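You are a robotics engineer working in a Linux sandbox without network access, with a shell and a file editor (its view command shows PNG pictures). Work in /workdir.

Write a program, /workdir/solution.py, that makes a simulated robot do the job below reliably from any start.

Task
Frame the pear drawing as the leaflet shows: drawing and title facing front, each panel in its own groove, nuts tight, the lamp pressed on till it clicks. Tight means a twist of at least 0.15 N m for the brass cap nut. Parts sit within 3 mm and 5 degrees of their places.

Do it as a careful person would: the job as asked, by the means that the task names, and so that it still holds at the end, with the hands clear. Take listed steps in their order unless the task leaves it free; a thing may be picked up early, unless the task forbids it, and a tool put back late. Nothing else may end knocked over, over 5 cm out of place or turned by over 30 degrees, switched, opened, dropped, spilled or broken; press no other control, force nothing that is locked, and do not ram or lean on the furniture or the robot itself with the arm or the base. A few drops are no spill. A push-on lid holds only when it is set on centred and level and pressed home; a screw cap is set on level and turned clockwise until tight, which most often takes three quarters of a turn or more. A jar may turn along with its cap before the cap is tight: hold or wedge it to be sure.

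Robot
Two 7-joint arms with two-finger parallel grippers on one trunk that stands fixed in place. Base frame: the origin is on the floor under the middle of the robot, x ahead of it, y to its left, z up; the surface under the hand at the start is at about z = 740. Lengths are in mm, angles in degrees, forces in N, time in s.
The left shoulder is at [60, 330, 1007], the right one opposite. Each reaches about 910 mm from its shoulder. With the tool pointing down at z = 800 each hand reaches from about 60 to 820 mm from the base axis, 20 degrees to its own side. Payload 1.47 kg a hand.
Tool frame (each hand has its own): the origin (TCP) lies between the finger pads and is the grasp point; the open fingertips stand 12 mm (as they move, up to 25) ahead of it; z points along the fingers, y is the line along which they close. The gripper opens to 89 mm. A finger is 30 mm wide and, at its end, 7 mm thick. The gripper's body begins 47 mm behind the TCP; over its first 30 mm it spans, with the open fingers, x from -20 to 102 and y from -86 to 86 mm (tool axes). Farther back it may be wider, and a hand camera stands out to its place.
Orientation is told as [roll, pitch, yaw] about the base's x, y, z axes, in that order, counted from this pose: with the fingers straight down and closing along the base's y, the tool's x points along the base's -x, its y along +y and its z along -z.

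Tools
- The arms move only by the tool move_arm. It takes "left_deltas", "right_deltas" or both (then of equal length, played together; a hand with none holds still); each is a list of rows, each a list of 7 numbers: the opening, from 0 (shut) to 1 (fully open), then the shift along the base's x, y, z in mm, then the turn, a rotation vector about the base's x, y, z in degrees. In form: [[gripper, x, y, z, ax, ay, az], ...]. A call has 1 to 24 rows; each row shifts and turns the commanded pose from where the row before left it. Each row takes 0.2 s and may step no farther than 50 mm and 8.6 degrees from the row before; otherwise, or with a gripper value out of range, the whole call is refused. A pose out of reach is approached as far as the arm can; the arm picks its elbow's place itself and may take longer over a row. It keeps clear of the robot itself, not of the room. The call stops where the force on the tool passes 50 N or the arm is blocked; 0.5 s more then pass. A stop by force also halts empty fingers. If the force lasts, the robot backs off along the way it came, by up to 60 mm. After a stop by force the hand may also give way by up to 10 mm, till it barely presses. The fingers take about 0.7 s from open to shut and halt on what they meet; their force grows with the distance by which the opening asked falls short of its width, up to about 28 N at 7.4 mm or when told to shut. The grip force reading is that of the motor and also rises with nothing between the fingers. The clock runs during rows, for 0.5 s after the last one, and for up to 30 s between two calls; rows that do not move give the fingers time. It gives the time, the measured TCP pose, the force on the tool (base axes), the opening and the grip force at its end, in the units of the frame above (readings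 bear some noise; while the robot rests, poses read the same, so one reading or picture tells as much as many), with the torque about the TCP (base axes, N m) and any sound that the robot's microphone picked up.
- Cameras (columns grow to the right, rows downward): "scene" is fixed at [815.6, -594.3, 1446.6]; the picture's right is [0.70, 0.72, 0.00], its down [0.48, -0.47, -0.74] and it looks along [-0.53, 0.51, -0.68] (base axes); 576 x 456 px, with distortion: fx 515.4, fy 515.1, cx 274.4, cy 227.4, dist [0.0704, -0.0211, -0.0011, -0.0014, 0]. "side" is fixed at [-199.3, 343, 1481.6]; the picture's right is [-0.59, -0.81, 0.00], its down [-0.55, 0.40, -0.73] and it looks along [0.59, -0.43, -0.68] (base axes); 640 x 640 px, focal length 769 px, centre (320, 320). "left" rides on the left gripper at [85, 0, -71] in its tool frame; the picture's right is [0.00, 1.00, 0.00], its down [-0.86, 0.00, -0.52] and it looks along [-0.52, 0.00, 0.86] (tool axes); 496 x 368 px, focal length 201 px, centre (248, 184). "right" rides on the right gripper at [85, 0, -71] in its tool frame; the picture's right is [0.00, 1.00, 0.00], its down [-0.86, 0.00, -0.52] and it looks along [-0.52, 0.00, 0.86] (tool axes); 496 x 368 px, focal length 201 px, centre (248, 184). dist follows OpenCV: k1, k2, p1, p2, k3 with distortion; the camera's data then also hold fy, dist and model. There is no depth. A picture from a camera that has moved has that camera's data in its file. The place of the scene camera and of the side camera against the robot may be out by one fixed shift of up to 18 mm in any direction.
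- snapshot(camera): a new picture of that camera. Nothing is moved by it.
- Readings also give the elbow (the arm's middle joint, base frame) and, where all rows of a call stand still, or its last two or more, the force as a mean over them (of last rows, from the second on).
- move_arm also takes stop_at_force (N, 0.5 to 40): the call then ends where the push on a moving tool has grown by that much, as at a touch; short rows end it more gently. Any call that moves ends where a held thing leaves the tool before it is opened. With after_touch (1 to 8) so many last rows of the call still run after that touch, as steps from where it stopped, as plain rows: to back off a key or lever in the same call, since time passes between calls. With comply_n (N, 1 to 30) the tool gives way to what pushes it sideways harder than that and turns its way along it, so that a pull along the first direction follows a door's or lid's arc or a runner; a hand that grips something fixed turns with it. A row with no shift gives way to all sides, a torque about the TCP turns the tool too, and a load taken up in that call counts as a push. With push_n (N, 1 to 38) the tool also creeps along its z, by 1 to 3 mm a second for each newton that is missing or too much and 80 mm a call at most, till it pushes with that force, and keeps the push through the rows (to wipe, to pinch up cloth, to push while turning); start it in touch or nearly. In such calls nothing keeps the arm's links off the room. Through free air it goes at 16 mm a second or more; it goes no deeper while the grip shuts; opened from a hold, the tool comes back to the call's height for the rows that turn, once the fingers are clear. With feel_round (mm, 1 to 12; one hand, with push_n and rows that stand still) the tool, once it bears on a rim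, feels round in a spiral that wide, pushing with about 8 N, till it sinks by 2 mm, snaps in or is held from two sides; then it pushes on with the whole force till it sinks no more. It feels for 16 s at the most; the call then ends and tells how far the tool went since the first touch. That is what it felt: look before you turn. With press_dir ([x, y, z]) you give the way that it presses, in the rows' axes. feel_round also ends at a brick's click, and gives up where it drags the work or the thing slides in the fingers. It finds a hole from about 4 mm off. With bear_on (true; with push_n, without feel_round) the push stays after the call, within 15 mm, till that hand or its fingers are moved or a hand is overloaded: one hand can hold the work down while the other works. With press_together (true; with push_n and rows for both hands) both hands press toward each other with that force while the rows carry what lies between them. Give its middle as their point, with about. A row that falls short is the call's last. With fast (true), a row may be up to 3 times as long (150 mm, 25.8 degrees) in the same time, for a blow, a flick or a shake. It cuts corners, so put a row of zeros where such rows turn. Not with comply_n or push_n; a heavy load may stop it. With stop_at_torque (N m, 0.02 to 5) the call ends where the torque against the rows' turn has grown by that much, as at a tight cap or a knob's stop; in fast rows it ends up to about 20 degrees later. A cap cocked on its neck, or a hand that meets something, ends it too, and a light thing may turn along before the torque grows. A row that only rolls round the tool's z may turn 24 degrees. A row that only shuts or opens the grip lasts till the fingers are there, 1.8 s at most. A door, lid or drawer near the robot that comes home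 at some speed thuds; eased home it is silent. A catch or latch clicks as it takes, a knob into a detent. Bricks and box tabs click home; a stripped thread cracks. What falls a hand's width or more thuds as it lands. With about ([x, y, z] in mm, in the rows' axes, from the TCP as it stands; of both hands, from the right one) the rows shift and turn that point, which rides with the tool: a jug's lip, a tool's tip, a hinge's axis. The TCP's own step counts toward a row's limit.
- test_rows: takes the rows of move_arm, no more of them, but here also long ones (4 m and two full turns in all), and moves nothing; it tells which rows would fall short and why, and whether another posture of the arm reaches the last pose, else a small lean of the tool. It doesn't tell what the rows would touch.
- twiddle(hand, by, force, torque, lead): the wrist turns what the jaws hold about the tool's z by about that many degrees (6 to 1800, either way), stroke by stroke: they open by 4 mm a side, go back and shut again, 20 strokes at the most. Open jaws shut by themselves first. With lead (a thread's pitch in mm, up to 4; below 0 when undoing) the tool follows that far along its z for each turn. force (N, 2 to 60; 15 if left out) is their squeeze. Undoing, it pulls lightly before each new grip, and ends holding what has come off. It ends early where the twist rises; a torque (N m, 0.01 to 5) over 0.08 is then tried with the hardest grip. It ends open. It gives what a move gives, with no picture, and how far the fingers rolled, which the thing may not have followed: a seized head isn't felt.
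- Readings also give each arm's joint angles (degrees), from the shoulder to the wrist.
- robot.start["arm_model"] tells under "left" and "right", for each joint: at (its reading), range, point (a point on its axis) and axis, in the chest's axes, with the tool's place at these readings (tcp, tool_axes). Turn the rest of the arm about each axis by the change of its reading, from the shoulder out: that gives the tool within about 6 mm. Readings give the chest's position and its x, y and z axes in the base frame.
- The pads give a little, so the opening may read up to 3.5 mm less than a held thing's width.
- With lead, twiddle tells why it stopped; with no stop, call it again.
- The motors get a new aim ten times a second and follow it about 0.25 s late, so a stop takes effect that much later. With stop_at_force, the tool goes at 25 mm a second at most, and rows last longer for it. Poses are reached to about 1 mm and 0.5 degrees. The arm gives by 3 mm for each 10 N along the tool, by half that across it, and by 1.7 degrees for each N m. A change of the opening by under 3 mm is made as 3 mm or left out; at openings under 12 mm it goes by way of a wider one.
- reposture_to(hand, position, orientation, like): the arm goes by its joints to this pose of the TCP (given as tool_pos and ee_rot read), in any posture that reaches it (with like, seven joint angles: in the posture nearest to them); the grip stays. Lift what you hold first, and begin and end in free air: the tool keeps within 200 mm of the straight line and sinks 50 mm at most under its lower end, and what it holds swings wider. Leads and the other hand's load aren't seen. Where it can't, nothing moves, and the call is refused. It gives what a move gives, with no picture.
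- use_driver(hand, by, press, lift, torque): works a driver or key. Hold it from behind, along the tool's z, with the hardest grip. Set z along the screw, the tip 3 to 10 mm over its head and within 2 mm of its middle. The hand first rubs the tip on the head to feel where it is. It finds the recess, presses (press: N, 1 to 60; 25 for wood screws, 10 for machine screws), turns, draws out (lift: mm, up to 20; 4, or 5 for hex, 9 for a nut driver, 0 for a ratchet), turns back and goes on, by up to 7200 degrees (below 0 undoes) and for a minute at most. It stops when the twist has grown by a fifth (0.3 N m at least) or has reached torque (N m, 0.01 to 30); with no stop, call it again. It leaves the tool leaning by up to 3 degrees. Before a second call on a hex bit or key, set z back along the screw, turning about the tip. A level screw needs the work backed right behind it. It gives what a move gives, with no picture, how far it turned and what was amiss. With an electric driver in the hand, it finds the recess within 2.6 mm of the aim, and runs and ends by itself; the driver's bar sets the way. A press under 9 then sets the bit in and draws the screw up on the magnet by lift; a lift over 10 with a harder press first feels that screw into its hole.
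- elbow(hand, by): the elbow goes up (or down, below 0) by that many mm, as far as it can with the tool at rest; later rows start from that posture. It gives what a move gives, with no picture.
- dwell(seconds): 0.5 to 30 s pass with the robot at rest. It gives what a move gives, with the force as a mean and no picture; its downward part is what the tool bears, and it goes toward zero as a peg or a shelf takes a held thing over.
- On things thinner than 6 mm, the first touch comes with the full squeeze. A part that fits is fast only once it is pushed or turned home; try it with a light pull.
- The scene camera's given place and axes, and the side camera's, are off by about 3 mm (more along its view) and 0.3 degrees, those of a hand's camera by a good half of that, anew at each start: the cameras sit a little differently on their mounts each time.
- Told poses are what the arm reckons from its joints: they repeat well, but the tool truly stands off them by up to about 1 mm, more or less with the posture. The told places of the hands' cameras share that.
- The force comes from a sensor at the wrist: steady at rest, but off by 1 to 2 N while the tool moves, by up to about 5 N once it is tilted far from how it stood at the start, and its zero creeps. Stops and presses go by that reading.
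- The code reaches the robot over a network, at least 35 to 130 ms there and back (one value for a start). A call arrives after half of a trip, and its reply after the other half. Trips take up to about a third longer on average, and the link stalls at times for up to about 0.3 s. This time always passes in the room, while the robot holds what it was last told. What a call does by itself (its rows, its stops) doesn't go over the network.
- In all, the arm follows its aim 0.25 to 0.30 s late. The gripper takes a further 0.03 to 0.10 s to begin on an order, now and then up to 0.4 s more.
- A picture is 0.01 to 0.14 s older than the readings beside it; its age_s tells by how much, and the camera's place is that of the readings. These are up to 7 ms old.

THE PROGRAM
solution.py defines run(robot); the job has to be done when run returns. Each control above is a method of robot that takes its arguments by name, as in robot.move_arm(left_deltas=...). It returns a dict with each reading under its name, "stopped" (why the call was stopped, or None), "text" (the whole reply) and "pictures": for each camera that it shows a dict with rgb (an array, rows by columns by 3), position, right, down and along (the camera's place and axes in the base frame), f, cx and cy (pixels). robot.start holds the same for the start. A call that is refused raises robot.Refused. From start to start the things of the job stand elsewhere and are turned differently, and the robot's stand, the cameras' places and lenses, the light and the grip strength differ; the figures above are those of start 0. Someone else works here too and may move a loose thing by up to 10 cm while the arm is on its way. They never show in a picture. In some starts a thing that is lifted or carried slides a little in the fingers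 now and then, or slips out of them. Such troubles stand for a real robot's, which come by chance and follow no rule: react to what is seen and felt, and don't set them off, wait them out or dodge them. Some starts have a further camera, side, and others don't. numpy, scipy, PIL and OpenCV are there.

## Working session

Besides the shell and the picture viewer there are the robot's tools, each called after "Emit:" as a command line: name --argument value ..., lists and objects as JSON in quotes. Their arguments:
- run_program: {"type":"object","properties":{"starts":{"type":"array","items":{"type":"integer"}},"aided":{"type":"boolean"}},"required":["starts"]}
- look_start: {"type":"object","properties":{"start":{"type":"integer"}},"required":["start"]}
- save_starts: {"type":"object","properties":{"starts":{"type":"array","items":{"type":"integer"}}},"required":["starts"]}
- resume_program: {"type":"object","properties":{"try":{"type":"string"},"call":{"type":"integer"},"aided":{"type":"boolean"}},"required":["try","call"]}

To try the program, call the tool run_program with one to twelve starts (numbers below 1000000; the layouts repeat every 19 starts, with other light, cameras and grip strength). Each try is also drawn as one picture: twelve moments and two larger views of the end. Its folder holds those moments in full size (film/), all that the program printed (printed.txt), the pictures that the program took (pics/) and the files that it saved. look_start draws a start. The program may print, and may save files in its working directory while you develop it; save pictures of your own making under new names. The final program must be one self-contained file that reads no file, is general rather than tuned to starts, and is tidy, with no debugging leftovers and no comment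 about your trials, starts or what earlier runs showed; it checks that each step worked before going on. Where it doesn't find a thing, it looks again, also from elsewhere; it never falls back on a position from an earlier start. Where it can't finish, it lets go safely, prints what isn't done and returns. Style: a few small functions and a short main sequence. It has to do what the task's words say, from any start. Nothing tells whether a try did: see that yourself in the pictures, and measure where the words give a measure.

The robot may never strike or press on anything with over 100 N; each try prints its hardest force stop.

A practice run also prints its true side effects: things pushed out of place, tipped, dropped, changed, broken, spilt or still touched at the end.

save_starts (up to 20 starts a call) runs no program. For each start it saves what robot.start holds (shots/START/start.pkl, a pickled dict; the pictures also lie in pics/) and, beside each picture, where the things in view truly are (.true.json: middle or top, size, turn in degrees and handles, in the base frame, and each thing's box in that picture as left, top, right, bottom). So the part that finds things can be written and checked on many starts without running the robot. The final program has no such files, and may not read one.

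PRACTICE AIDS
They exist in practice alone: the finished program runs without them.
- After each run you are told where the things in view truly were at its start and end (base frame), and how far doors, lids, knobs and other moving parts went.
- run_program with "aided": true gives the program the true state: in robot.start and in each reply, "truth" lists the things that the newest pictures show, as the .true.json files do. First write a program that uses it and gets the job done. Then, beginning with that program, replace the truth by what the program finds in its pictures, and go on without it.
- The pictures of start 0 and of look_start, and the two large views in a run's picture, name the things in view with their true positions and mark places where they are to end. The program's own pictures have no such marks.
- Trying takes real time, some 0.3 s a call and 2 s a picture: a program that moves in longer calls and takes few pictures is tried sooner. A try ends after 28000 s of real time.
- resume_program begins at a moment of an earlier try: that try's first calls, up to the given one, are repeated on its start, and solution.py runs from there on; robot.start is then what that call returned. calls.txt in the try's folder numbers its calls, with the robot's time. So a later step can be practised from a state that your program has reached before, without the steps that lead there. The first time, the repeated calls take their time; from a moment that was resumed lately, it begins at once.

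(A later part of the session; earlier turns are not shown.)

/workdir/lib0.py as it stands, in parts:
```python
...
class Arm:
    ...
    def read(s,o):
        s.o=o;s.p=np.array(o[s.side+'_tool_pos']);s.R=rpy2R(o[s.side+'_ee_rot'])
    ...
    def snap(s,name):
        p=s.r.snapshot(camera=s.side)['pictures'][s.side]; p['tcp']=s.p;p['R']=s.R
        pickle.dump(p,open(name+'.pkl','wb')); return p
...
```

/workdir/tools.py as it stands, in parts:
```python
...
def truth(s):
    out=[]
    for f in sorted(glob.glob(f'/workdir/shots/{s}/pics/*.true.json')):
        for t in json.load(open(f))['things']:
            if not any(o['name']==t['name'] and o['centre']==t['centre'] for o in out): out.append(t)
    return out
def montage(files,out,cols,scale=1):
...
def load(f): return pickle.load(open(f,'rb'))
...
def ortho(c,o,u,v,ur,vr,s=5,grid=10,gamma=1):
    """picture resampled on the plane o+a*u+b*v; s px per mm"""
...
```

View /workdir/tmp/m1.png

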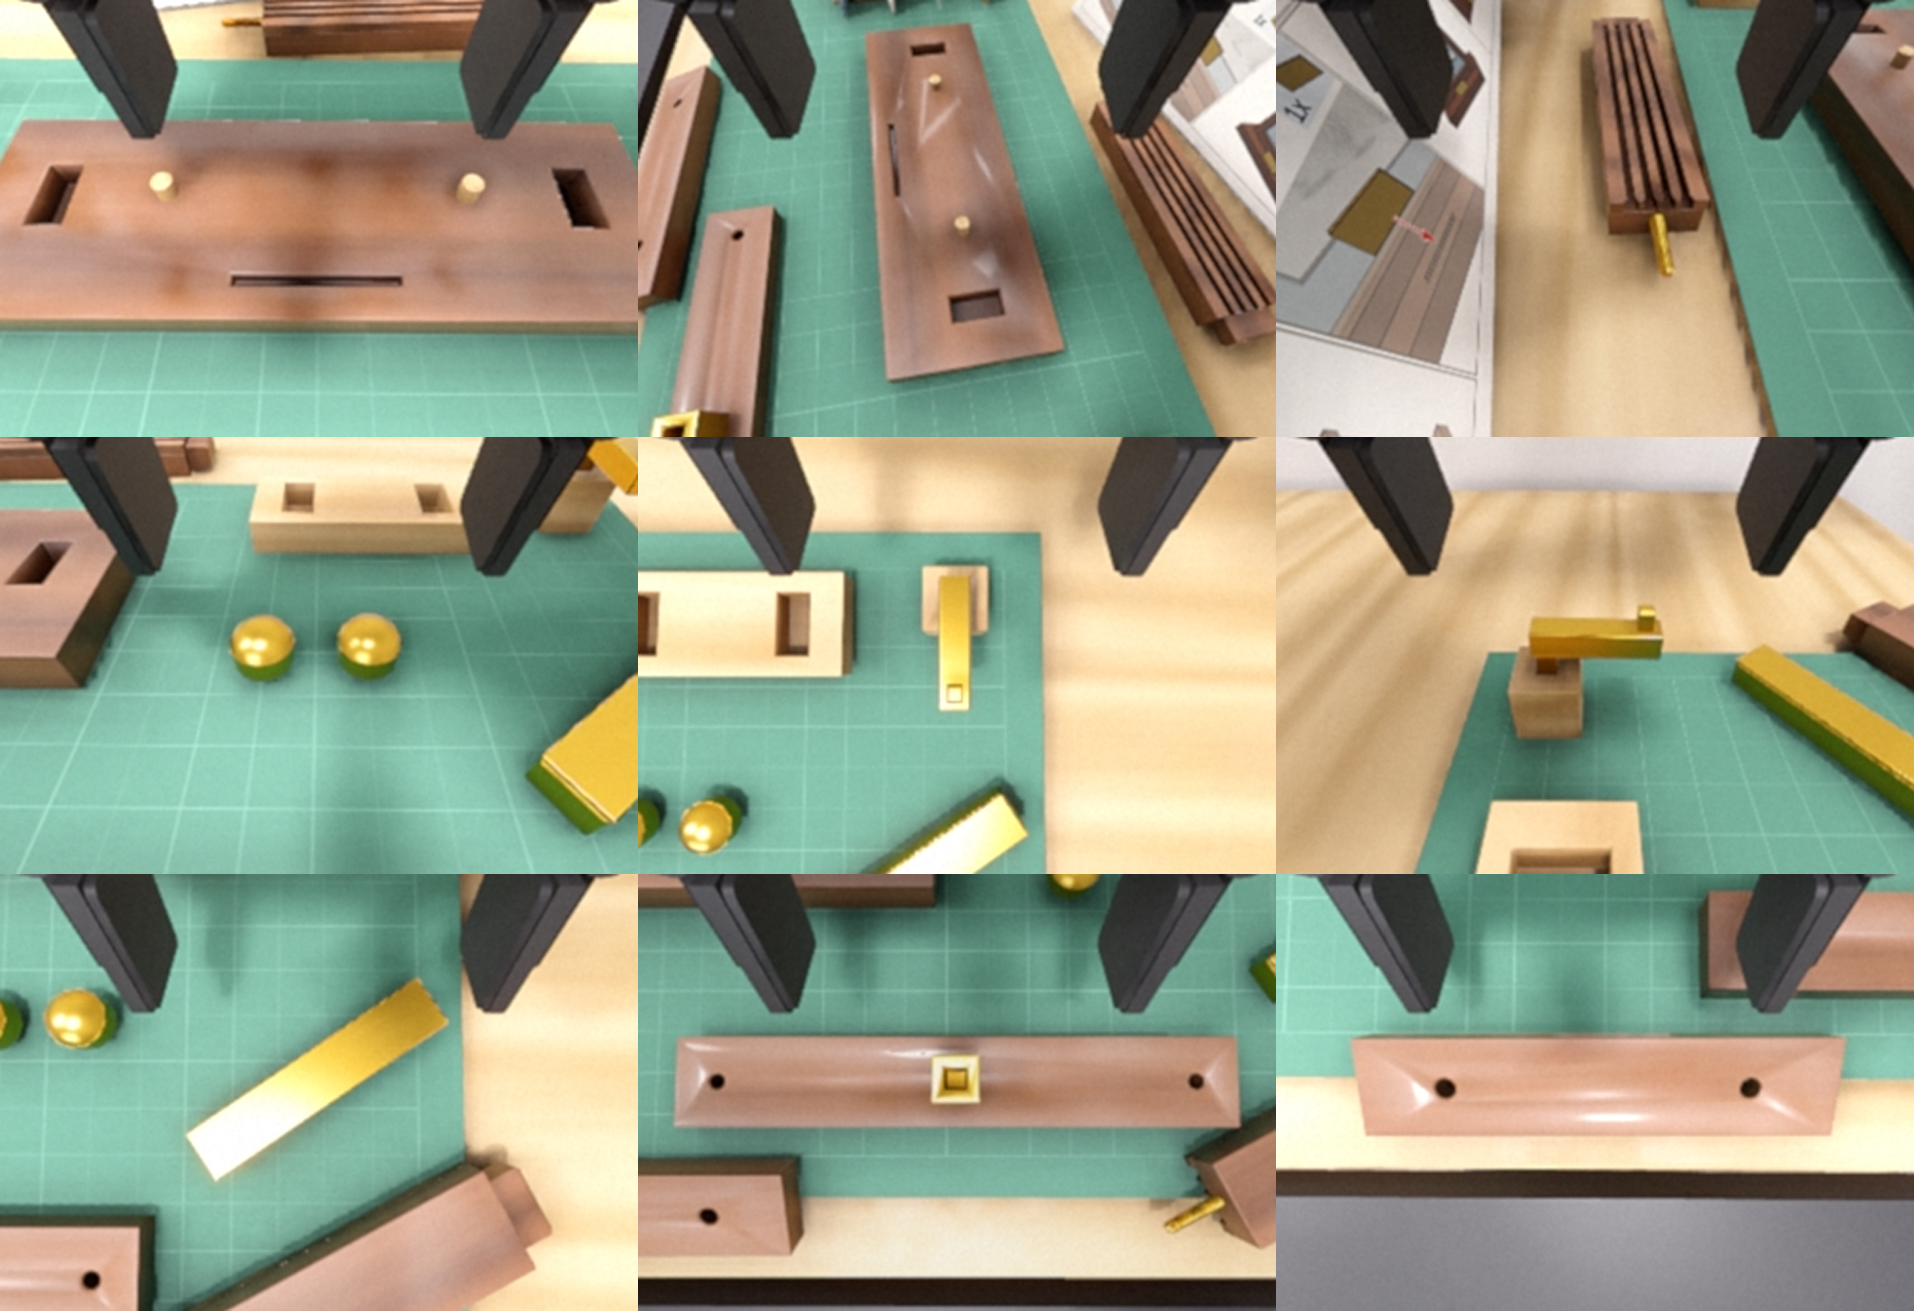

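```bash
cd /workdir; grep -n "^r go" runs/003_start0/printed.txt | sed -n 10,21p | cut -c1-250; python3 -c "
from tools import *
d='runs/003_start0/'
L=lambda x:load(d+x+'.pkl')
a=ortho(L('pl_a'),[400,-95,770],[0,-1,0],[-1,0,0],[-10,145],[-50,50],6)
b=ortho(L('pl_b'),[400,-95,770],[0,-1,0],[-1,0,0],[-145,10],[-50,50],6)
c=ortho(L('po_a'),[548,-137,762],[-.276,-.961,0],[-.961,.276,0],[-115,40],[-40,40],6)
e=ortho(L('po_b'),[548,-137,762],[-.276,-.961,0],[-.961,.276,0],[-40,115],[-40,40],6)
montage([b,a,c,e],'tmp/m1.png',2,1)
"
```

```text
11:r go [407.6 -95.4 900. ] -> [407.9 -95.8 899.6] [-0.2, -0.2, 0.0] F [0.1, 0.1, 0.0] M [-0.02, 0.02, 0.01] w 88.7 0.1  {'clock': 14.8}
12:r go [ 400.  -182.2  900. ] -> [ 398.5 -171.9  902.3] [0.0, 0.4, 80.7] F [0.0, -0.1, 0.2] M [0.02, 0.0, 0.01] w 88.7 0.1  {'clock': 18.6}
13:r go [ 400.  -182.2  827.6] -> [ 398.4 -171.7  899.2] [0.0, 0.4, 80.7] F [-0.1, 0.1, 0.1] M [0.0, -0.03, 0.01] w 88.7 0.1  {'clock': 20.3}
14:r go [ 398.4 -171.7  900. ] -> [ 398.4 -171.7  899.2] [0.0, 0.4, 80.7] F [0.0, 0.1, 0.2] M [-0.01, -0.01, 0.01] w 88.7 0.1  {'clock': 21.3}
15:r go [582.4 -60.  900. ] -> [571.4 -65.9 901. ] [1.1, 27.1, 4.9] F [-0.2, -0.2, 0.2] M [0.01, -0.03, 0.0] w 88.7 0.0  {'clock': 24.2}
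16:r go [582.4 -60.  799.2] -> [582.4 -59.8 798.8] [0.2, 27.7, 0.1] F [-0.8, 0.0, 1.3] M [0.01, -0.18, 0.02] w 88.7 0.1  {'clock': 25.4}
17:r go [582.4 -59.8 900. ] -> [582.7 -61.  833.2] [0.2, 27.6, 0.1] F [-0.1, 0.3, 0.1] M [-0.04, -0.02, 0.02] w 88.7 0.0  {'clock': 26.6}
18:r go [ 559.4 -215.   900. ] -> [ 558.3 -214.9  899.6] [0.1, 28.0, -0.1] F [-0.7, 0.7, 0.4] M [-0.09, -0.12, 0.04] w 88.7 0.0  {'clock': 28.3}
19:r go [ 559.4 -215.   799.2] -> [ 560.2 -214.6  799.1] [0.0, 28.1, -0.1] F [-0.5, 0.1, 0.4] M [-0.02, -0.09, 0.02] w 88.7 0.1  {'clock': 29.6}
20:r go [ 560.2 -214.6  900. ] -> [ 559.9 -215.5  900.5] [0.0, 28.0, -0.2] F [0.0, -0.1, 0.1] M [0.01, -0.03, 0.0] w 88.7 0.1  {'clock': 31.0}
21:r go [570.  -57.6 900. ] -> [570.1 -57.5 899.9] [0.0, -10.0, -89.9] F [-0.4, 0.0, 0.2] M [0.0, -0.05, 0.01] w 88.7 0.0  {'clock': 34.0}
22:r go [570.  -57.6 820. ] -> [568.9 -56.5 819.9] [-0.2, -10.0, -89.7] F [0.0, 0.0, 0.2] M [0.01, 0.01, 0.01] w 88.7 0.1  {'clock': 35.1}
```

View /workdir/tmp/m1.png

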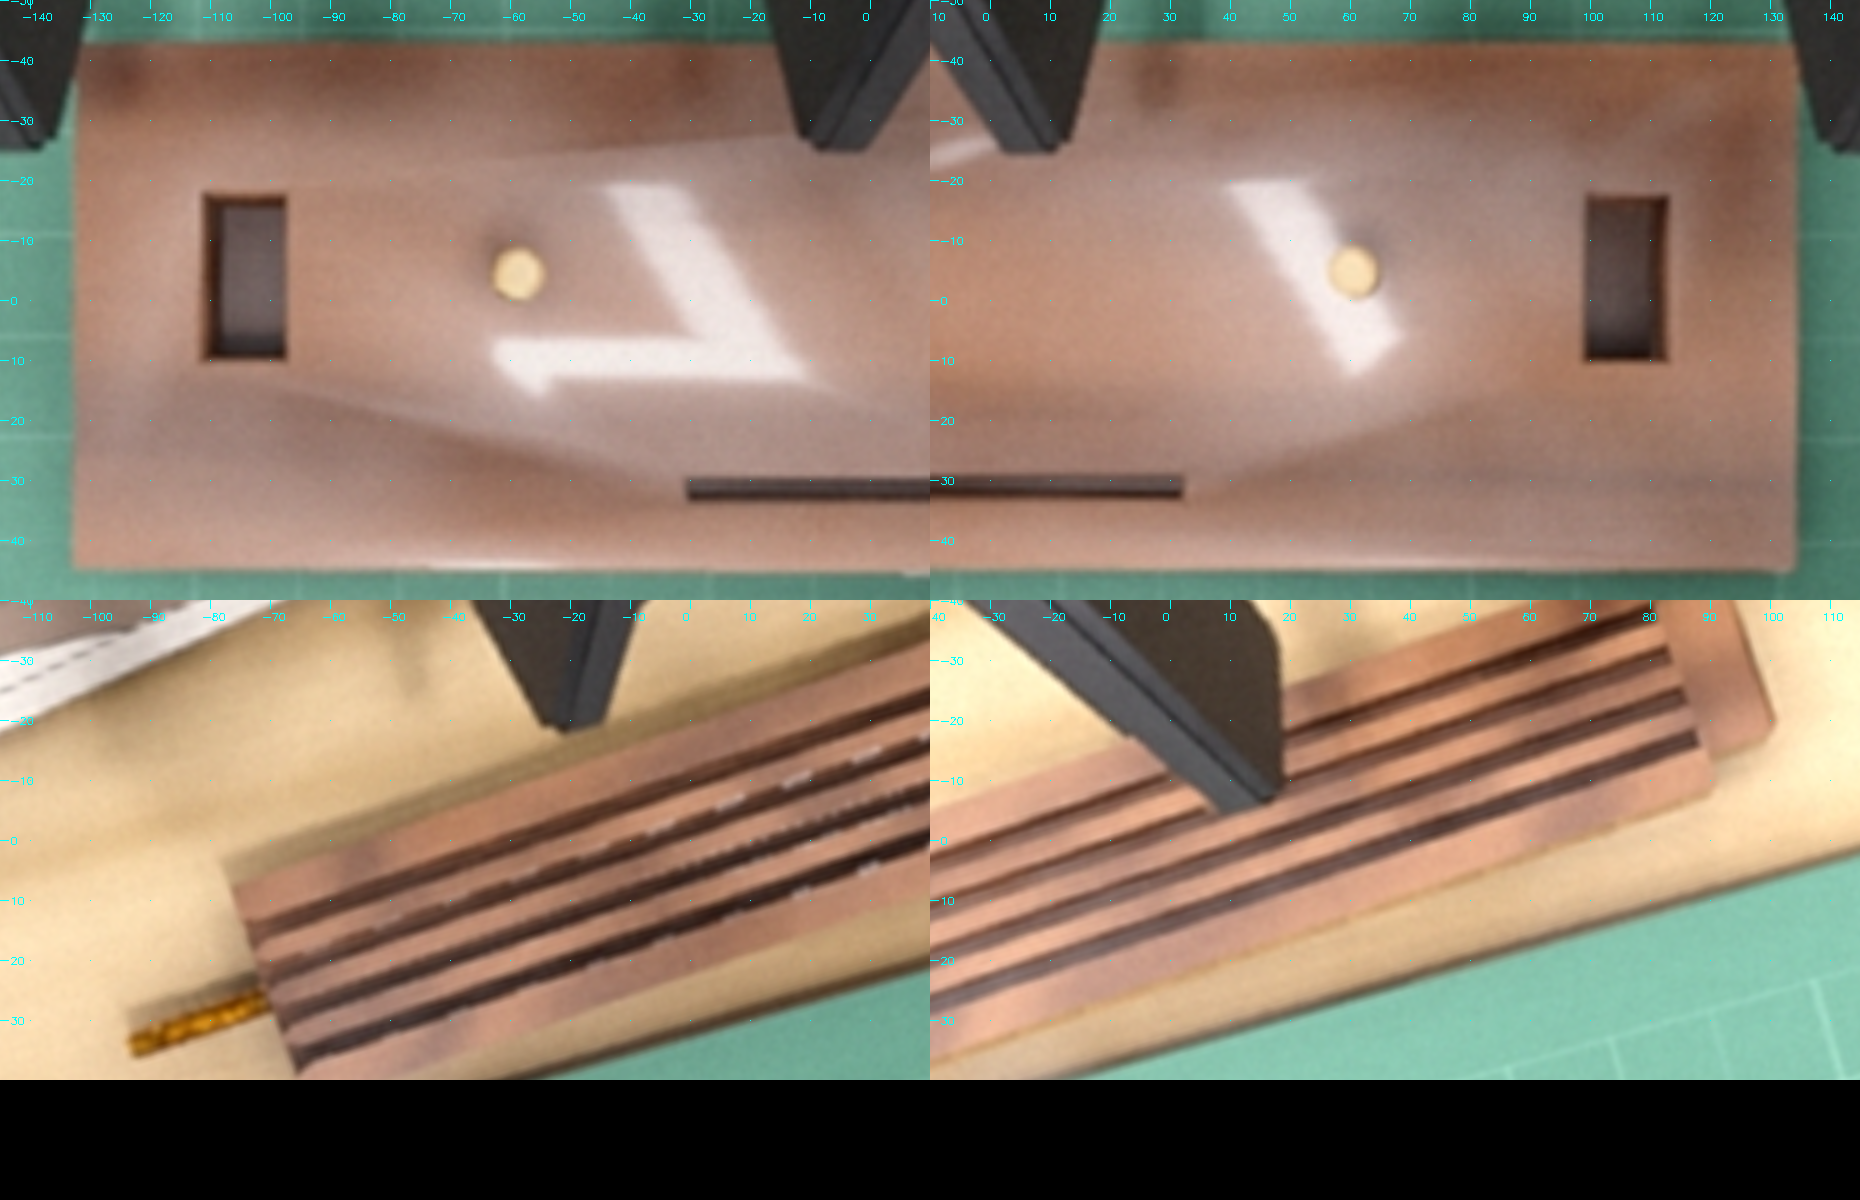

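```bash
cd /workdir; cat > solution.py <<'E'
import sys; sys.path.insert(0,'/workdir')
from lib0 import *
def run(robot):
    L=Arm(robot,'left');R=Arm(robot,'right')
    def rr(rows,**k):
        t=time.time()
        o=robot.move_arm(right_deltas=[[float(x) for x in r] for r in rows],**k);R.read(o)
        print(np.round(np.sum(np.array(rows)[:,1:],0),2),len(rows),'->',R.p,o['right_ee_rot'],o['clock'],round(time.time()-t,1),o['stopped'],{a:o[a] for a in o if not a.startswith(('left_','right_','chest','text','stopped','pict','clock','right joints'))});return o
    rr([[1,0,0,0,0,0,0]])
    rr([[1,-40,0,0,0,0,0]])
    for i in range(2): rr([[1,0,0,0,0,0,0]])
    for i in range(6): rr([[1,0.3,0,0,0,0,0]])
    for i in range(6): rr([[1,-0.3,0,0,0,0,0]])
    for i in range(3): rr([[1,0,0.5,0,0,0,0]])
    for i in range(3): rr([[1,0,0,0,0.2,0,0]])
    for i in range(3):
        rr([[1,0,30,0,0,0,0]]*2);rr([[1,0,-30,0,0,0,0]]*2)
    rr([[1,0,0,-40,0,0,0]]*2);rr([[1,0,0,40,0,0,0]]*2)
    o=rr([[1,0,0,0,0,0,8]]*14);print(o['right_joint angles'])
    o=rr([[1,0,0,0,0,0,-8]]*14);print(o['right_joint angles'])
    o=rr([[1,0,0,0,0,0,-24]]*8);print(o['right_joint angles'])
    o=rr([[1,0,0,0,0,0,24]]*8);print(o['right_joint angles'])
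    for g in (.5,.2,0.1,0.05,0,1):
        o=rr([[g,0,0,0,0,0,0]]);print(o['right_grip_width'],o['right_finger_force']);R.snap('g%d'%(g*100))
    print(robot.test_rows(right_deltas=[[1,0,0,0,0,0,120]])['text'])
    print(robot.test_rows(right_deltas=[[1,0,0,0,0,0,20]])['text'])
    o=robot.reposture_to(hand='right',position=[400,-200,1000],orientation=[0,0,120]);print(o['text'])
E
```

```text
(no output)
```

Emit:
run_program --starts '[0]'

```text
start 0: the program ran to its end; ended at 52 s after 49 calls; force stops 0; side effects: none; picture: runs/004_start0/film.png
truly, at the start (base frame, mm): short bottom rail middle [213.0, -72.0, 754.0], turned -90.0 degrees; grooved post middle [253.0, -424.0, 757.0], turned 179.0 degrees; grooved post middle [548.0, -137.0, 751.0], turned -164.0 degrees; clear pane middle [423.0, 190.0, 824.0], turned -90.0 degrees; window mount middle [337.0, 190.0, 824.0], turned -90.0 degrees; pear drawing middle [378.0, 190.0, 824.0], turned -90.0 degrees; backing board middle [468.0, 190.0, 824.0], turned -90.0 degrees; long top rail middle [270.0, -240.0, 767.0], turned -90.0 degrees; lamp arm middle [455.0, -450.0, 778.0], turned -90.0 degrees; title plate middle [260.0, 195.0, 763.0], turned -90.0 degrees; brass cap nut middle [370.0, -295.0, 756.0], turned -90.0 degrees; brass cap nut middle [371.0, -335.0, 756.0], turned 113.0 degrees; picture lamp middle [347.0, -432.0, 754.0], turned -56.0 degrees; frame plinth middle [400.0, -95.0, 762.0], turned -90.0 degrees; green parts board middle [365.0, -95.0, 758.0], turned -90.0 degrees; framing leaflet middle [692.0, -107.0, 873.0], turned -78.0 degrees
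truly, at the end (base frame, mm): short bottom rail middle [213.0, -72.0, 754.0], turned -90.0 degrees; grooved post middle [253.0, -424.0, 757.0], turned 179.0 degrees; grooved post middle [548.0, -137.0, 751.0], turned -164.0 degrees; clear pane middle [423.0, 190.0, 824.0], turned -90.0 degrees; window mount middle [337.0, 190.0, 824.0], turned -90.0 degrees; pear drawing middle [378.0, 190.0, 824.0], turned -90.0 degrees; backing board middle [468.0, 190.0, 824.0], turned -90.0 degrees; long top rail middle [270.0, -240.0, 767.0], turned -90.0 degrees; lamp arm middle [455.0, -450.0, 778.0], turned -90.0 degrees; title plate middle [260.0, 195.0, 763.0], turned -90.0 degrees; brass cap nut middle [370.0, -295.0, 756.0], turned -90.0 degrees; brass cap nut middle [371.0, -335.0, 756.0], turned 113.0 degrees; picture lamp middle [347.0, -432.0, 754.0], turned -56.0 degrees; frame plinth middle [400.0, -95.0, 762.0], turned -90.0 degrees; green parts board middle [365.0, -95.0, 758.0], turned -90.0 degrees; framing leaflet middle [692.0, -107.0, 873.0], turned -78.0 degrees
-0.1] 23.7 1.7 None {}
[ 0 60  0  0  0  0] 2 -> [399.1 -86.  993.2] [0.6, 0.2, -0.2] 24.8 1.4 None {}
[  0 -60   0   0   0   0] 2 -> [ 398.3 -146.1  993.2] [0.9, 0.1, -0.1] 25.9 1.1 None {}
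[  0   0 -80   0   0   0] 2 -> [ 398.5 -146.3  914.4] [0.7, 0.2, -0.2] 26.9 1.8 None {}
[ 0  0 80  0  0  0] 2 -> [ 398.3 -145.4  993.7] [0.9, 0.0, -0.1] 27.9 1.8 None {}
[  0   0   0   0   0 112] 14 -> [ 398.5 -145.6  992.9] [0.7, -0.1, 91.3] 31.2 4.9 None {'right hand out of reach, approached as far as the arm can': "row 12 (row 12: the arm would meet the robot's body; short by 0.0 mm and 5.0 degrees)"}
[165.3, -113.5, -29.8, 119.5, -82.9, 152.6, -175.4]
[   0    0    0    0    0 -112] 14 -> [ 398.3 -146.6  992.9] [0.5, 0.0, -20.6] 34.6 5.2 None {}
[138.4, -91.6, -51.7, 122.7, -68.5, 121.9, -72.6]
[   0    0    0    0    0 -192] 8 -> [ 398.6 -146.1  993.6] [0.9, 0.1, 147.1] 36.9 4.5 None {}
[119.5, -61.6, -61.7, 124.7, -50.8, 94.9, 105.8]
[  0   0   0   0   0 192] 8 -> [ 397.9 -146.1  993.6] [0.7, 0.3, -20.4] 39.1 3.4 None {}
[138.6, -91.9, -51.5, 122.7, -68.4, 122.0, -72.6]
[0. 0. 0. 0. 0. 0.] 1 -> [ 397.9 -146.2  993.5] [0.7, 0.3, -20.5] 40.4 1.5 None {}
44.4 0.1
[0. 0. 0. 0. 0. 0.] 1 -> [ 397.9 -146.2  993.4] [0.7, 0.3, -20.5] 41.8 2.0 None {}
17.1 0.0
[0. 0. 0. 0. 0. 0.] 1 -> [ 397.9 -146.2  993.4] [0.7, 0.3, -20.5] 43.0 1.7 None {}
8.7 0.0
[0. 0. 0. 0. 0. 0.] 1 -> [ 397.9 -146.2  993.5] [0.7, 0.3, -20.5] 44.4 2.0 None {}
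3.5 0.1
[0 0 0 0 0 0] 1 -> [ 397.9 -146.2  993.5] [0.7, 0.3, -20.5] 46.0 2.4 None {}
0.0 22.9
[0 0 0 0 0 0] 1 -> [ 397.9 -146.2  993.4] [0.7, 0.3, -20.5] 47.9 2.0 None {}
88.7 0.1
right hand would fall short: row 1 (row 1: joint 2, 7 at its end (1 is at the shoulder); short by 0.0 mm and 8.0 degrees; another posture of the arm reaches the last pose)
every row is in reach
clock: 52.1
left_tool_pos: [420.4, 193.9, 1056.2]
left_ee_rot: [0.0, 0.0, 0.1]
left_contact_force: [0.3, -0.3, -0.2]
left_moment: [0.03, 0.03, 0.0]
left_grip_width: 88.7
left_finger_force: 0.0
left_joint angles: [38.5, -19.0, -15.0, 120.8, -5.0, 77.7, -154.6]
left_elbow: [31.0, 370.0, 1301.0]
right_tool_pos: [399.9, -199.6, 999.4]
right_ee_rot: [0.3, 0.0, 119.9]
right_contact_force: [0.1, -0.1, 0.2]
right_moment: [0.01, 0.01, 0.0]
right_grip_width: 88.7
right_finger_force: 0.1
right_joint angles: [26.0, -21.5, -4.3, 132.7, -1.8, 69.0, 82.6]
right_elbow: [8.9, -359.0, 1299.1]
chest position: [0.2, -0.1, 1006.9]
chest axes: [[1.0, 0.0, -0.0001], [0.0, 1.0, 0.0], [0.0001, 0.0, 1.0]]
```

```bash
cd /workdir; cat runs/004*/printed.txt | cut -c1-420
```

```text
[0 0 0 0 0 0] 1 -> [ 438.6 -147.5  993.6] [0.1, 0.1, -0.2] 0.8 1.2 None {}
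[-40   0   0   0   0   0] 1 -> [ 398.5 -147.6  993.4] [0.1, 0.0, -0.1] 1.9 1.5 None {}
[0 0 0 0 0 0] 1 -> [ 398.5 -147.4  993.5] [0.1, 0.1, -0.1] 2.7 1.0 None {}
[0 0 0 0 0 0] 1 -> [ 398.5 -147.4  993.5] [0.1, 0.1, -0.1] 3.6 0.8 None {}
[0.3 0.  0.  0.  0.  0. ] 1 -> [ 398.5 -147.5  993.5] [0.1, 0.1, -0.1] 4.7 0.9 None {}
[0.3 0.  0.  0.  0.  0. ] 1 -> [ 398.5 -147.4  993.5] [0.1, 0.1, -0.1] 5.6 0.9 None {}
[0.3 0.  0.  0.  0.  0. ] 1 -> [ 398.5 -147.4  993.5] [0.1, 0.1, -0.1] 6.5 0.9 None {}
[0.3 0.  0.  0.  0.  0. ] 1 -> [ 400.2 -147.4  993.6] [0.1, 0.1, -0.1] 7.4 0.8 None {}
[0.3 0.  0.  0.  0.  0. ] 1 -> [ 400.1 -147.4  993.6] [0.1, 0.1, -0.1] 8.2 0.8 None {}
[0.3 0.  0.  0.  0.  0. ] 1 -> [ 400.1 -147.4  993.6] [0.1, 0.1, -0.1] 9.1 1.2 None {}
[-0.3  0.   0.   0.   0.   0. ] 1 -> [ 400.1 -147.4  993.6] [0.1, 0.1, -0.1] 10.0 0.8 None {}
[-0.3  0.   0.   0.   0.   0. ] 1 -> [ 400.1 -147.4  993.6] [0.1, 0.1, -0.1] 10.8 0.7 None {}
[-0.3  0.   0.   0.   0.   0. ] 1 -> [ 400.1 -147.4  993.6] [0.1, 0.1, -0.1] 11.7 1.1 None {}
[-0.3  0.   0.   0.   0.   0. ] 1 -> [ 398.4 -147.7  993.4] [0.1, 0.1, -0.1] 12.6 1.2 None {}
[-0.3  0.   0.   0.   0.   0. ] 1 -> [ 398.4 -147.6  993.3] [0.1, 0.1, -0.1] 13.4 0.7 None {}
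[-0.3  0.   0.   0.   0.   0. ] 1 -> [ 398.4 -147.6  993.3] [0.1, 0.1, -0.1] 14.3 0.8 None {}
[0.  0.5 0.  0.  0.  0. ] 1 -> [ 398.4 -147.6  993.3] [0.1, 0.1, -0.1] 15.1 0.7 None {}
[0.  0.5 0.  0.  0.  0. ] 1 -> [ 398.6 -146.   993.6] [0.1, 0.1, -0.1] 16.0 1.2 None {}
[0.  0.5 0.  0.  0.  0. ] 1 -> [ 398.6 -146.   993.6] [0.1, 0.1, -0.1] 16.9 1.4 None {}
[0.  0.  0.  0.2 0.  0. ] 1 -> [ 398.6 -146.   993.6] [0.1, 0.1, -0.1] 17.7 1.0 None {}
[0.  0.  0.  0.2 0.  0. ] 1 -> [ 398.6 -146.   993.6] [0.1, 0.1, -0.1] 18.6 0.8 None {}
[0.  0.  0.  0.2 0.  0. ] 1 -> [ 398.6 -146.2  993.7] [0.8, 0.1, -0.1] 19.5 0.9 None {}
[ 0 60  0  0  0  0] 2 -> [398.5 -86.5 993.9] [0.7, 0.1, -0.2] 20.5 1.0 None {}
[  0 -60   0   0   0   0] 2 -> [ 397.8 -145.6  993.6] [0.9, 0.1, -0.1] 21.6 1.6 None {}
[ 0 60  0  0  0  0] 2 -> [398.5 -86.1 993.5] [0.6, 0.2, -0.2] 22.7 2.0 None {}
[  0 -60   0   0   0   0] 2 -> [ 397.8 -145.7  993.5] [0.9, 0.1, -0.1] 23.7 1.7 None {}
[ 0 60  0  0  0  0] 2 -> [399.1 -86.  993.2] [0.6, 0.2, -0.2] 24.8 1.4 None {}
[  0 -60   0   0   0   0] 2 -> [ 398.3 -146.1  993.2] [0.9, 0.1, -0.1] 25.9 1.1 None {}
[  0   0 -80   0   0   0] 2 -> [ 398.5 -146.3  914.4] [0.7, 0.2, -0.2] 26.9 1.8 None {}
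[ 0  0 80  0  0  0] 2 -> [ 398.3 -145.4  993.7] [0.9, 0.0, -0.1] 27.9 1.8 None {}
[  0   0   0   0   0 112] 14 -> [ 398.5 -145.6  992.9] [0.7, -0.1, 91.3] 31.2 4.9 None {'right hand out of reach, approached as far as the arm can': "row 12 (row 12: the arm would meet the robot's body; short by 0.0 mm and 5.0 degrees)"}
[165.3, -113.5, -29.8, 119.5, -82.9, 152.6, -175.4]
[   0    0    0    0    0 -112] 14 -> [ 398.3 -146.6  992.9] [0.5, 0.0, -20.6] 34.6 5.2 None {}
[138.4, -91.6, -51.7, 122.7, -68.5, 121.9, -72.6]
[   0    0    0    0    0 -192] 8 -> [ 398.6 -146.1  993.6] [0.9, 0.1, 147.1] 36.9 4.5 None {}
[119.5, -61.6, -61.7, 124.7, -50.8, 94.9, 105.8]
[  0   0   0   0   0 192] 8 -> [ 397.9 -146.1  993.6] [0.7, 0.3, -20.4] 39.1 3.4 None {}
[138.6, -91.9, -51.5, 122.7, -68.4, 122.0, -72.6]
[0. 0. 0. 0. 0. 0.] 1 -> [ 397.9 -146.2  993.5] [0.7, 0.3, -20.5] 40.4 1.5 None {}
44.4 0.1
[0. 0. 0. 0. 0. 0.] 1 -> [ 397.9 -146.2  993.4] [0.7, 0.3, -20.5] 41.8 2.0 None {}
17.1 0.0
[0. 0. 0. 0. 0. 0.] 1 -> [ 397.9 -146.2  993.4] [0.7, 0.3, -20.5] 43.0 1.7 None {}
8.7 0.0
[0. 0. 0. 0. 0. 0.] 1 -> [ 397.9 -146.2  993.5] [0.7, 0.3, -20.5] 44.4 2.0 None {}
3.5 0.1
[0 0 0 0 0 0] 1 -> [ 397.9 -146.2  993.5] [0.7, 0.3, -20.5] 46.0 2.4 None {}
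0.0 22.9
[0 0 0 0 0 0] 1 -> [ 397.9 -146.2  993.4] [0.7, 0.3, -20.5] 47.9 2.0 None {}
88.7 0.1
right hand would fall short: row 1 (row 1: joint 2, 7 at its end (1 is at the shoulder); short by 0.0 mm and 8.0 degrees; another posture of the arm reaches the last pose)
every row is in reach
clock: 52.1
left_tool_pos: [420.4, 193.9, 1056.2]
left_ee_rot: [0.0, 0.0, 0.1]
left_contact_force: [0.3, -0.3, -0.2]
left_moment: [0.03, 0.03, 0.0]
left_grip_width: 88.7
left_finger_force: 0.0
left_joint angles: [38.5, -19.0, -15.0, 120.8, -5.0, 77.7, -154.6]
left_elbow: [31.0, 370.0, 1301.0]
right_tool_pos: [399.9, -199.6, 999.4]
right_ee_rot: [0.3, 0.0, 119.9]
right_contact_force: [0.1, -0.1, 0.2]
right_moment: [0.01, 0.01, 0.0]
right_grip_width: 88.7
right_finger_force: 0.1
right_joint angles: [26.0, -21.5, -4.3, 132.7, -1.8, 69.0, 82.6]
right_elbow: [8.9, -359.0, 1299.1]
chest position: [0.2, -0.1, 1006.9]
chest axes: [[1.0, 0.0, -0.0001], [0.0, 1.0, 0.0], [0.0001, 0.0, 1.0]]
```

```bash
cd /workdir; cat > solution.py <<'E'
import sys; sys.path.insert(0,'/workdir')
from lib0 import *
def run(robot):
    R=Arm(robot,'right'); C=[R.p.copy(),R.R.copy()]
    def rr(rows,tag,**k):
        o=robot.move_arm(right_deltas=[[1.]+[float(x) for x in r]+[0.]*(6-len(r)) for r in rows],**k);R.read(o)
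        for r in rows:
            r=list(r)+[0]*3
            C[0]+=r[:3];C[1]=Rot.from_rotvec(r[3:6],degrees=True).as_matrix()@C[1]
        print(tag,np.round(R.p-C[0],1),np.round(Rot.from_matrix(R.R@C[1].T).as_rotvec(degrees=True),1),o['clock'],end=' | ');return o
    rng=np.random.default_rng(0)
    for k in range(7):
        t=np.array([430,-150,990])+rng.uniform(-1,1,3)*[80,80,10]
        rr([(t-C[0])/4]*4,'far')
        rr([[0,0,-3]],'-3')
        rr([[0,0,-3],[0,0,0],[0,0,0]],'-3,0,0')
        rr([[0,0,-2]]*3,'-2x3')
        print()
        rr([[0,0,-10]],'   -10sf',stop_at_force=5)
        rr([[0,0,-1]]*5,'-1x5')
        rr([[0,0,3],[0,0,-3]],'ud')
        rr([[.4,0,3],[0,0,0],[0,0,-3]],'u0d')
        print()
E
```

```text
(no output)
```

Emit:
run_program --starts '[0,1]'

```text
start 0: the program ran to its end; ended at 70 s after 56 calls; force stops 0; side effects: none; picture: runs/005_start0/film.png
truly, at the start (base frame, mm): short bottom rail middle [213.0, -72.0, 754.0], turned -90.0 degrees; grooved post middle [253.0, -424.0, 757.0], turned 179.0 degrees; grooved post middle [548.0, -137.0, 751.0], turned -164.0 degrees; clear pane middle [423.0, 190.0, 824.0], turned -90.0 degrees; window mount middle [337.0, 190.0, 824.0], turned -90.0 degrees; pear drawing middle [378.0, 190.0, 824.0], turned -90.0 degrees; backing board middle [468.0, 190.0, 824.0], turned -90.0 degrees; long top rail middle [270.0, -240.0, 767.0], turned -90.0 degrees; lamp arm middle [455.0, -450.0, 778.0], turned -90.0 degrees; title plate middle [260.0, 195.0, 763.0], turned -90.0 degrees; brass cap nut middle [370.0, -295.0, 756.0], turned -90.0 degrees; brass cap nut middle [371.0, -335.0, 756.0], turned 113.0 degrees; picture lamp middle [347.0, -432.0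, 754.0], turned -56.0 degrees; frame plinth middle [400.0, -95.0, 762.0], turned -90.0 degrees; green parts board middle [365.0, -95.0, 758.0], turned -90.0 degrees; framing leaflet middle [692.0, -107.0, 873.0], turned -78.0 degrees
truly, at the end (base frame, mm): short bottom rail middle [213.0, -72.0, 754.0], turned -90.0 degrees; grooved post middle [253.0, -424.0, 757.0], turned 179.0 degrees; grooved post middle [548.0, -137.0, 751.0], turned -164.0 degrees; clear pane middle [423.0, 190.0, 824.0], turned -90.0 degrees; window mount middle [337.0, 190.0, 824.0], turned -90.0 degrees; pear drawing middle [378.0, 190.0, 824.0], turned -90.0 degrees; backing board middle [468.0, 190.0, 824.0], turned -90.0 degrees; long top rail middle [270.0, -240.0, 767.0], turned -90.0 degrees; lamp arm middle [455.0, -450.0, 778.0], turned -90.0 degrees; title plate middle [260.0, 195.0, 763.0], turned -90.0 degrees; brass cap nut middle [370.0, -295.0, 756.0], turned -90.0 degrees; brass cap nut middle [371.0, -335.0, 756.0], turned 113.0 degrees; picture lamp middle [347.0, -432.0, 754.0], turned -56.0 degrees; frame plinth middle [400.0, -95.0, 762.0], turned -90.0 degrees; green parts board middle [365.0, -95.0, 758.0], turned -90.0 degrees; framing leaflet middle [692.0, -107.0, 873.0], turned -78.0 degrees
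far [-0.7  0.3 -0.2] [ 0.1 -0.  -0. ] 1.5 | -3 [-0.  -0.5  0.6] [0. 0. 0.] 2.3 | -3,0,0 [-0.2 -0.4  0.4] [0. 0. 0.] 3.6 | -2x3 [-0.  -0.3 -0.3] [0. 0. 0.] 5.1 | 
   -10sf [-0.  -0.4  0.3] [0. 0. 0.] 6.2 | -1x5 [-0.  -0.5  0.5] [0. 0. 0.] 7.8 | ud [-0.2 -0.5  0.7] [0. 0. 0.] 8.9 | u0d [-0.2 -0.4  0.4] [0. 0. 0.] 10.2 | 
far [-1.1 -0.7 -0.2] [-0.1 -0.1 -0.1] 11.6 | -3 [-0.3 -0.1  0.3] [0. 0. 0.] 12.5 | -3,0,0 [-0.6 -0.3  0.1] [0. 0. 0.] 13.7 | -2x3 [-0.5 -0.2  0.1] [-0.1  0.   0. ] 15.0 | 
   -10sf [-0.4 -0.2  0. ] [-0.1  0.   0. ] 16.1 | -1x5 [-0.1  0.1 -0.4] [-0.1  0.   0. ] 17.7 | ud [-0.1 -0.1 -0.1] [-0.1  0.   0. ] 18.8 | u0d [-0.2 -0.5  0. ] [-0.1  0.   0. ] 20.1 | 
far [ 0.  -0.6  0. ] [0.  0.1 0. ] 21.5 | -3 [-0.2 -0.7 -0.1] [0. 0. 0.] 22.4 | -3,0,0 [-0.4 -0.7 -0.4] [0. 0. 0.] 23.6 | -2x3 [-0.1 -0.3  0.3] [-0.   0.  -0.1] 24.9 | 
   -10sf [-0.3 -0.4 -0.1] [-0.   0.  -0.1] 26.1 | -1x5 [ 0.  -0.1  0.4] [-0.   0.  -0.1] 27.8 | ud [ 0.1 -0.2  0.7] [-0.   0.  -0.1] 28.9 | u0d [ 0.1 -0.6 -0.1] [-0.   0.  -0.1] 30.1 | 
far [-0.4 -0.  -0.8] [-0.   0.  -0.1] 31.6 | -3 [-0.1 -0.   0.2] [-0.   0.  -0.1] 32.5 | -3,0,0 [-0.2  0.1 -0.1] [-0.   0.  -0.1] 33.7 | -2x3 [-0.5 -0.7 -0.6] [-0.   0.  -0.1] 35.0 | 
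   -10sf [-0.5 -0.2 -0.1] [-0.   0.  -0.1] 36.1 | -1x5 [-0.4 -0.5  0. ] [-0.   0.  -0.1] 37.8 | ud [-0.4 -0.5  0.4] [-0.   0.  -0.1] 38.8 | u0d [-0.5 -0.4  0.2] [-0.   0.  -0.1] 40.1 | 
far [-1.  -0.7 -0.1] [ 0.1 -0.1  0.1] 41.5 | -3 [-0.6 -1.1 -0.4] [0. 0. 0.] 42.5 | -3,0,0 [-0.6 -0.7 -0.3] [0. 0. 0.] 43.8 | -2x3 [-0.1 -0.9 -0.7] [-0.   0.  -0.1] 45.0 | 
   -10sf [-0.3 -0.4  0.2] [0. 0. 0.] 46.1 | -1x5 [-0.4 -0.5 -0.7] [0. 0. 0.] 47.7 | ud [-0.5 -0.5 -0.3] [0. 0. 0.] 48.8 | u0d [-0.7 -0.5 -0.2] [0. 0. 0.] 50.1 | 
far [-0.9  0.1  0.4] [-0.1 -0.2 -0.1] 51.6 | -3 [-0.9 -0.3 -0.5] [-0.1  0.   0. ] 52.4 | -3,0,0 [-0.5 -0.7 -0.1] [0. 0. 0.] 53.7 | -2x3 [-0.4 -0.2  0.1] [0. 0. 0.] 55.0 | 
   -10sf [-0.3 -0.   0.1] [-0.1  0.   0. ] 56.0 | -1x5 [-0.6 -0.1  0.5] [-0.1  0.   0. ] 57.7 | ud [-0.6  0.1  0.3] [0. 0. 0.] 58.8 | u0d [-0.3 -0.7 -0.1] [0. 0. 0.] 60.0 | 
far [-0.9 -0.4 -0.2] [ 0.1 -0.  -0. ] 61.5 | -3 [-0.5 -0.4  0.5] [0. 0. 0.] 62.3 | -3,0,0 [-0.7 -0.3  0.1] [0. 0. 0.] 63.8 | -2x3 [-0.5 -0.1 -0.6] [-0.1  0.   0. ] 65.0 | 
   -10sf [-0.6 -0.2  0.1] [-0.   0.  -0.1] 66.1 | -1x5 [-0.6  0.1 -0.6] [0. 0. 0.] 67.8 | ud [-0.4  0.1 -0.1] [0. 0. 0.] 68.8 | u0d [-0.8 -0.1 -0.1] [-0.1  0.   0. ] 70.1 |

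start 1: the program ran to its end; ended at 70 s after 56 calls; force stops 0; side effects: none; picture: runs/005_start1/film.png
truly, at the start (base frame, mm): short bottom rail middle [622.0, 78.0, 753.0], turned 88.0 degrees; grooved post middle [637.0, -34.0, 764.0], turned -34.0 degrees; grooved post middle [375.0, -366.0, 757.0], turned 121.0 degrees; clear pane middle [523.0, 290.0, 824.0], turned -90.0 degrees; window mount middle [437.0, 290.0, 824.0], turned -90.0 degrees; pear drawing middle [478.0, 290.0, 824.0], turned -90.0 degrees; backing board middle [568.0, 290.0, 824.0], turned -90.0 degrees; long top rail middle [370.0, -140.0, 767.0], turned -90.0 degrees; lamp arm middle [555.0, -350.0, 778.0], turned -90.0 degrees; title plate middle [360.0, 295.0, 763.0], turned -90.0 degrees; brass cap nut middle [454.0, -184.0, 756.0], turned -109.0 degrees; brass cap nut middle [470.0, -255.0, 756.0], turned -90.0 degrees; picture lamp middle [420.0, -330.0, 754.0], turned -90.0 degrees; frame plinth middle [500.0, 5.0, 762.0], turned -90.0 degrees; green parts board middle [465.0, 5.0, 758.0], turned -90.0 degrees; framing leaflet middle [795.0, 51.0, 873.0], turned -97.0 degrees
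truly, at the end (base frame, mm): short bottom rail middle [622.0, 78.0, 753.0], turned 88.0 degrees; grooved post middle [637.0, -34.0, 764.0], turned -34.0 degrees; grooved post middle [375.0, -366.0, 757.0], turned 121.0 degrees; clear pane middle [523.0, 290.0, 824.0], turned -90.0 degrees; window mount middle [437.0, 290.0, 824.0], turned -90.0 degrees; pear drawing middle [478.0, 290.0, 824.0], turned -90.0 degrees; backing board middle [568.0, 290.0, 824.0], turned -90.0 degrees; long top rail middle [370.0, -140.0, 767.0], turned -90.0 degrees; lamp arm middle [555.0, -350.0, 778.0], turned -90.0 degrees; title plate middle [360.0, 295.0, 763.0], turned -90.0 degrees; brass cap nut middle [454.0, -184.0, 756.0], turned -109.0 degrees; brass cap nut middle [470.0, -255.0, 756.0], turned -90.0 degrees; picture lamp middle [420.0, -330.0, 754.0], turned -90.0 degrees; frame plinth middle [500.0, 5.0, 762.0], turned -90.0 degrees; green parts board middle [465.0, 5.0, 758.0], turned -90.0 degrees; framing leaflet middle [795.0, 51.0, 873.0], turned -97.0 degrees
far [ 0.1 -1.   0.5] [0.1 0.  0. ] 1.5 | -3 [-0.  -0.2  0.4] [0. 0. 0.] 2.3 | -3,0,0 [-0.  -0.4  0.3] [0. 0. 0.] 3.6 | -2x3 [ 0.2 -0.4 -0.4] [0. 0. 0.] 4.9 | 
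   -10sf [-0.1 -0.3  0.7] [0. 0. 0.] 6.0 | -1x5 [-0.2 -0.3 -0. ] [-0.   0.1  0. ] 7.7 | ud [-0.3 -0.4  0.4] [0. 0. 0.] 8.7 | u0d [-0.4 -0.6  0.4] [0. 0. 0.] 10.0 | 
far [-0.9 -0.3  0.3] [ 0.  -0.1  0. ] 11.5 | -3 [-0.  -0.1  0.1] [0.1 0.  0. ] 12.4 | -3,0,0 [-0.1 -0.  -0.1] [0.1 0.  0. ] 13.6 | -2x3 [ 0.1 -0.   0.5] [0.1 0.  0. ] 14.9 | 
   -10sf [-0.  -0.3  0.2] [0.1 0.  0. ] 16.0 | -1x5 [ 0.2 -0.2  0. ] [0.1 0.  0. ] 17.7 | ud [ 0.1 -0.3  0.3] [0.1 0.  0. ] 18.7 | u0d [-0.3 -0.2  0.3] [0.1 0.  0. ] 20.0 | 
far [ 0.3 -0.4  0. ] [-0.   0.1  0. ] 21.5 | -3 [-0.1 -0.7 -0.1] [0. 0. 0.] 22.4 | -3,0,0 [ 0.1 -0.7 -0.1] [0. 0. 0.] 23.6 | -2x3 [ 0.5 -0.5  0.6] [0. 0. 0.] 24.9 | 
   -10sf [ 0.  -0.7  0.4] [0. 0. 0.] 26.0 | -1x5 [ 0.1 -0.7  0.3] [0. 0. 0.] 27.6 | ud [-0.4 -0.2  0.3] [0. 0. 0.] 28.7 | u0d [-0.6 -0.2  0.4] [0. 0. 0.] 30.0 | 
far [ 0.1 -0.5 -0.4] [-0.1 -0.  -0. ] 31.5 | -3 [-0.  -0.4  0. ] [-0.1 -0.  -0. ] 32.4 | -3,0,0 [-0.1 -0.4 -0.1] [0. 0. 0.] 33.6 | -2x3 [ 0.1 -0.3  0.1] [0. 0. 0.] 34.9 | 
   -10sf [-0.1 -0.5 -0.2] [0. 0. 0.] 36.0 | -1x5 [-0.2 -0.5  0.3] [0. 0. 0.] 37.6 | ud [-0.3 -0.6  0.2] [0. 0. 0.] 38.7 | u0d [ 0.4 -0.   0.1] [0. 0. 0.] 40.0 | 
far [-0.6 -0.2 -0.3] [0.1 0.  0. ] 41.5 | -3 [-0.5 -0.2 -0.3] [0. 0. 0.] 42.4 | -3,0,0 [-0.6 -0.1  0.6] [0. 0. 0.] 43.6 | -2x3 [-0.2  0.1 -0.1] [0. 0. 0.] 44.9 | 
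   -10sf [-0.1 -0.1 -0.5] [0. 0. 0.] 46.0 | -1x5 [ 0.1  0.2 -0.3] [0. 0. 0.] 47.6 | ud [ 0.1  0.2 -0.3] [0. 0. 0.] 48.7 | u0d [-0.2  0.2 -0.1] [0. 0. 0.] 50.0 | 
far [-0.8 -0.2 -0. ] [ 0.  -0.1 -0.1] 51.5 | -3 [-0.6 -0.1 -0.3] [0. 0. 0.] 52.4 | -3,0,0 [-0.7 -0.2 -0.5] [0. 0. 0.] 53.6 | -2x3 [-0.4  0.2  0.1] [0. 0. 0.] 54.9 | 
   -10sf [-0.2  0.1  0.1] [0. 0. 0.] 56.0 | -1x5 [-0.4  0.3 -0.4] [0. 0. 0.] 57.7 | ud [-0.4  0.3 -0.1] [0. 0. 0.] 58.7 | u0d [-0.7  0.3 -0.1] [0. 0. 0.] 60.0 | 
far [-0.6 -0.8  0. ] [0.1 0.  0. ] 61.5 | -3 [ 0.1 -0.1  0.2] [0. 0. 0.] 62.4 | -3,0,0 [ 0.  -0.1  0.2] [0. 0. 0.] 63.6 | -2x3 [-0.1 -0.1 -0.4] [0. 0. 0.] 64.9 | 
   -10sf [ 0.  -0.1 -0.3] [0. 0. 0.] 66.0 | -1x5 [-0.1 -0.3  0. ] [0. 0. 0.] 67.7 | ud [-0.2 -0.3  0.1] [0. 0. 0.] 68.8 | u0d [-0.5 -0.2  0.3] [0. 0. 0.] 70.0 |
```

```bash
cd /workdir
mkdir -p src; cat > tmp/g1.py <<'E'
import sys; sys.path.insert(0,'/workdir')
from tools import *
d='runs/003_start0/'
L=lambda x:load(d+x+'.pkl')
a=ortho(L('po_a'),[548,-137,762],[0,-1,0],[-1,0,0],[-115,-20],[-40,40],6)
b=ortho(L('po_b'),[548,-137,762],[0,-1,0],[-1,0,0],[20,115],[-40,40],6)
c=ortho(L('ho_a'),[465,-305,766],[0,-1,0],[-1,0,0],[-70,25],[-40,40],6)
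e=ortho(L('arm_a'),[455,-450,801],[0,-1,0],[-1,0,0],[-45,50],[-40,40],6)
f=ortho(L('arm_b'),[455,-444,778],[1,0,0],[0,0,-1],[-45,50],[-40,40],6)
g=ortho(L('top_a'),[270,-240,788],[0,-1,0],[-1,0,0],[-45,50],[-40,40],6)
montage([a,b,c,e,f,g],'tmp/m1.png',3,1)
E
python3 tmp/g1.py
```

```text
(no output)
```

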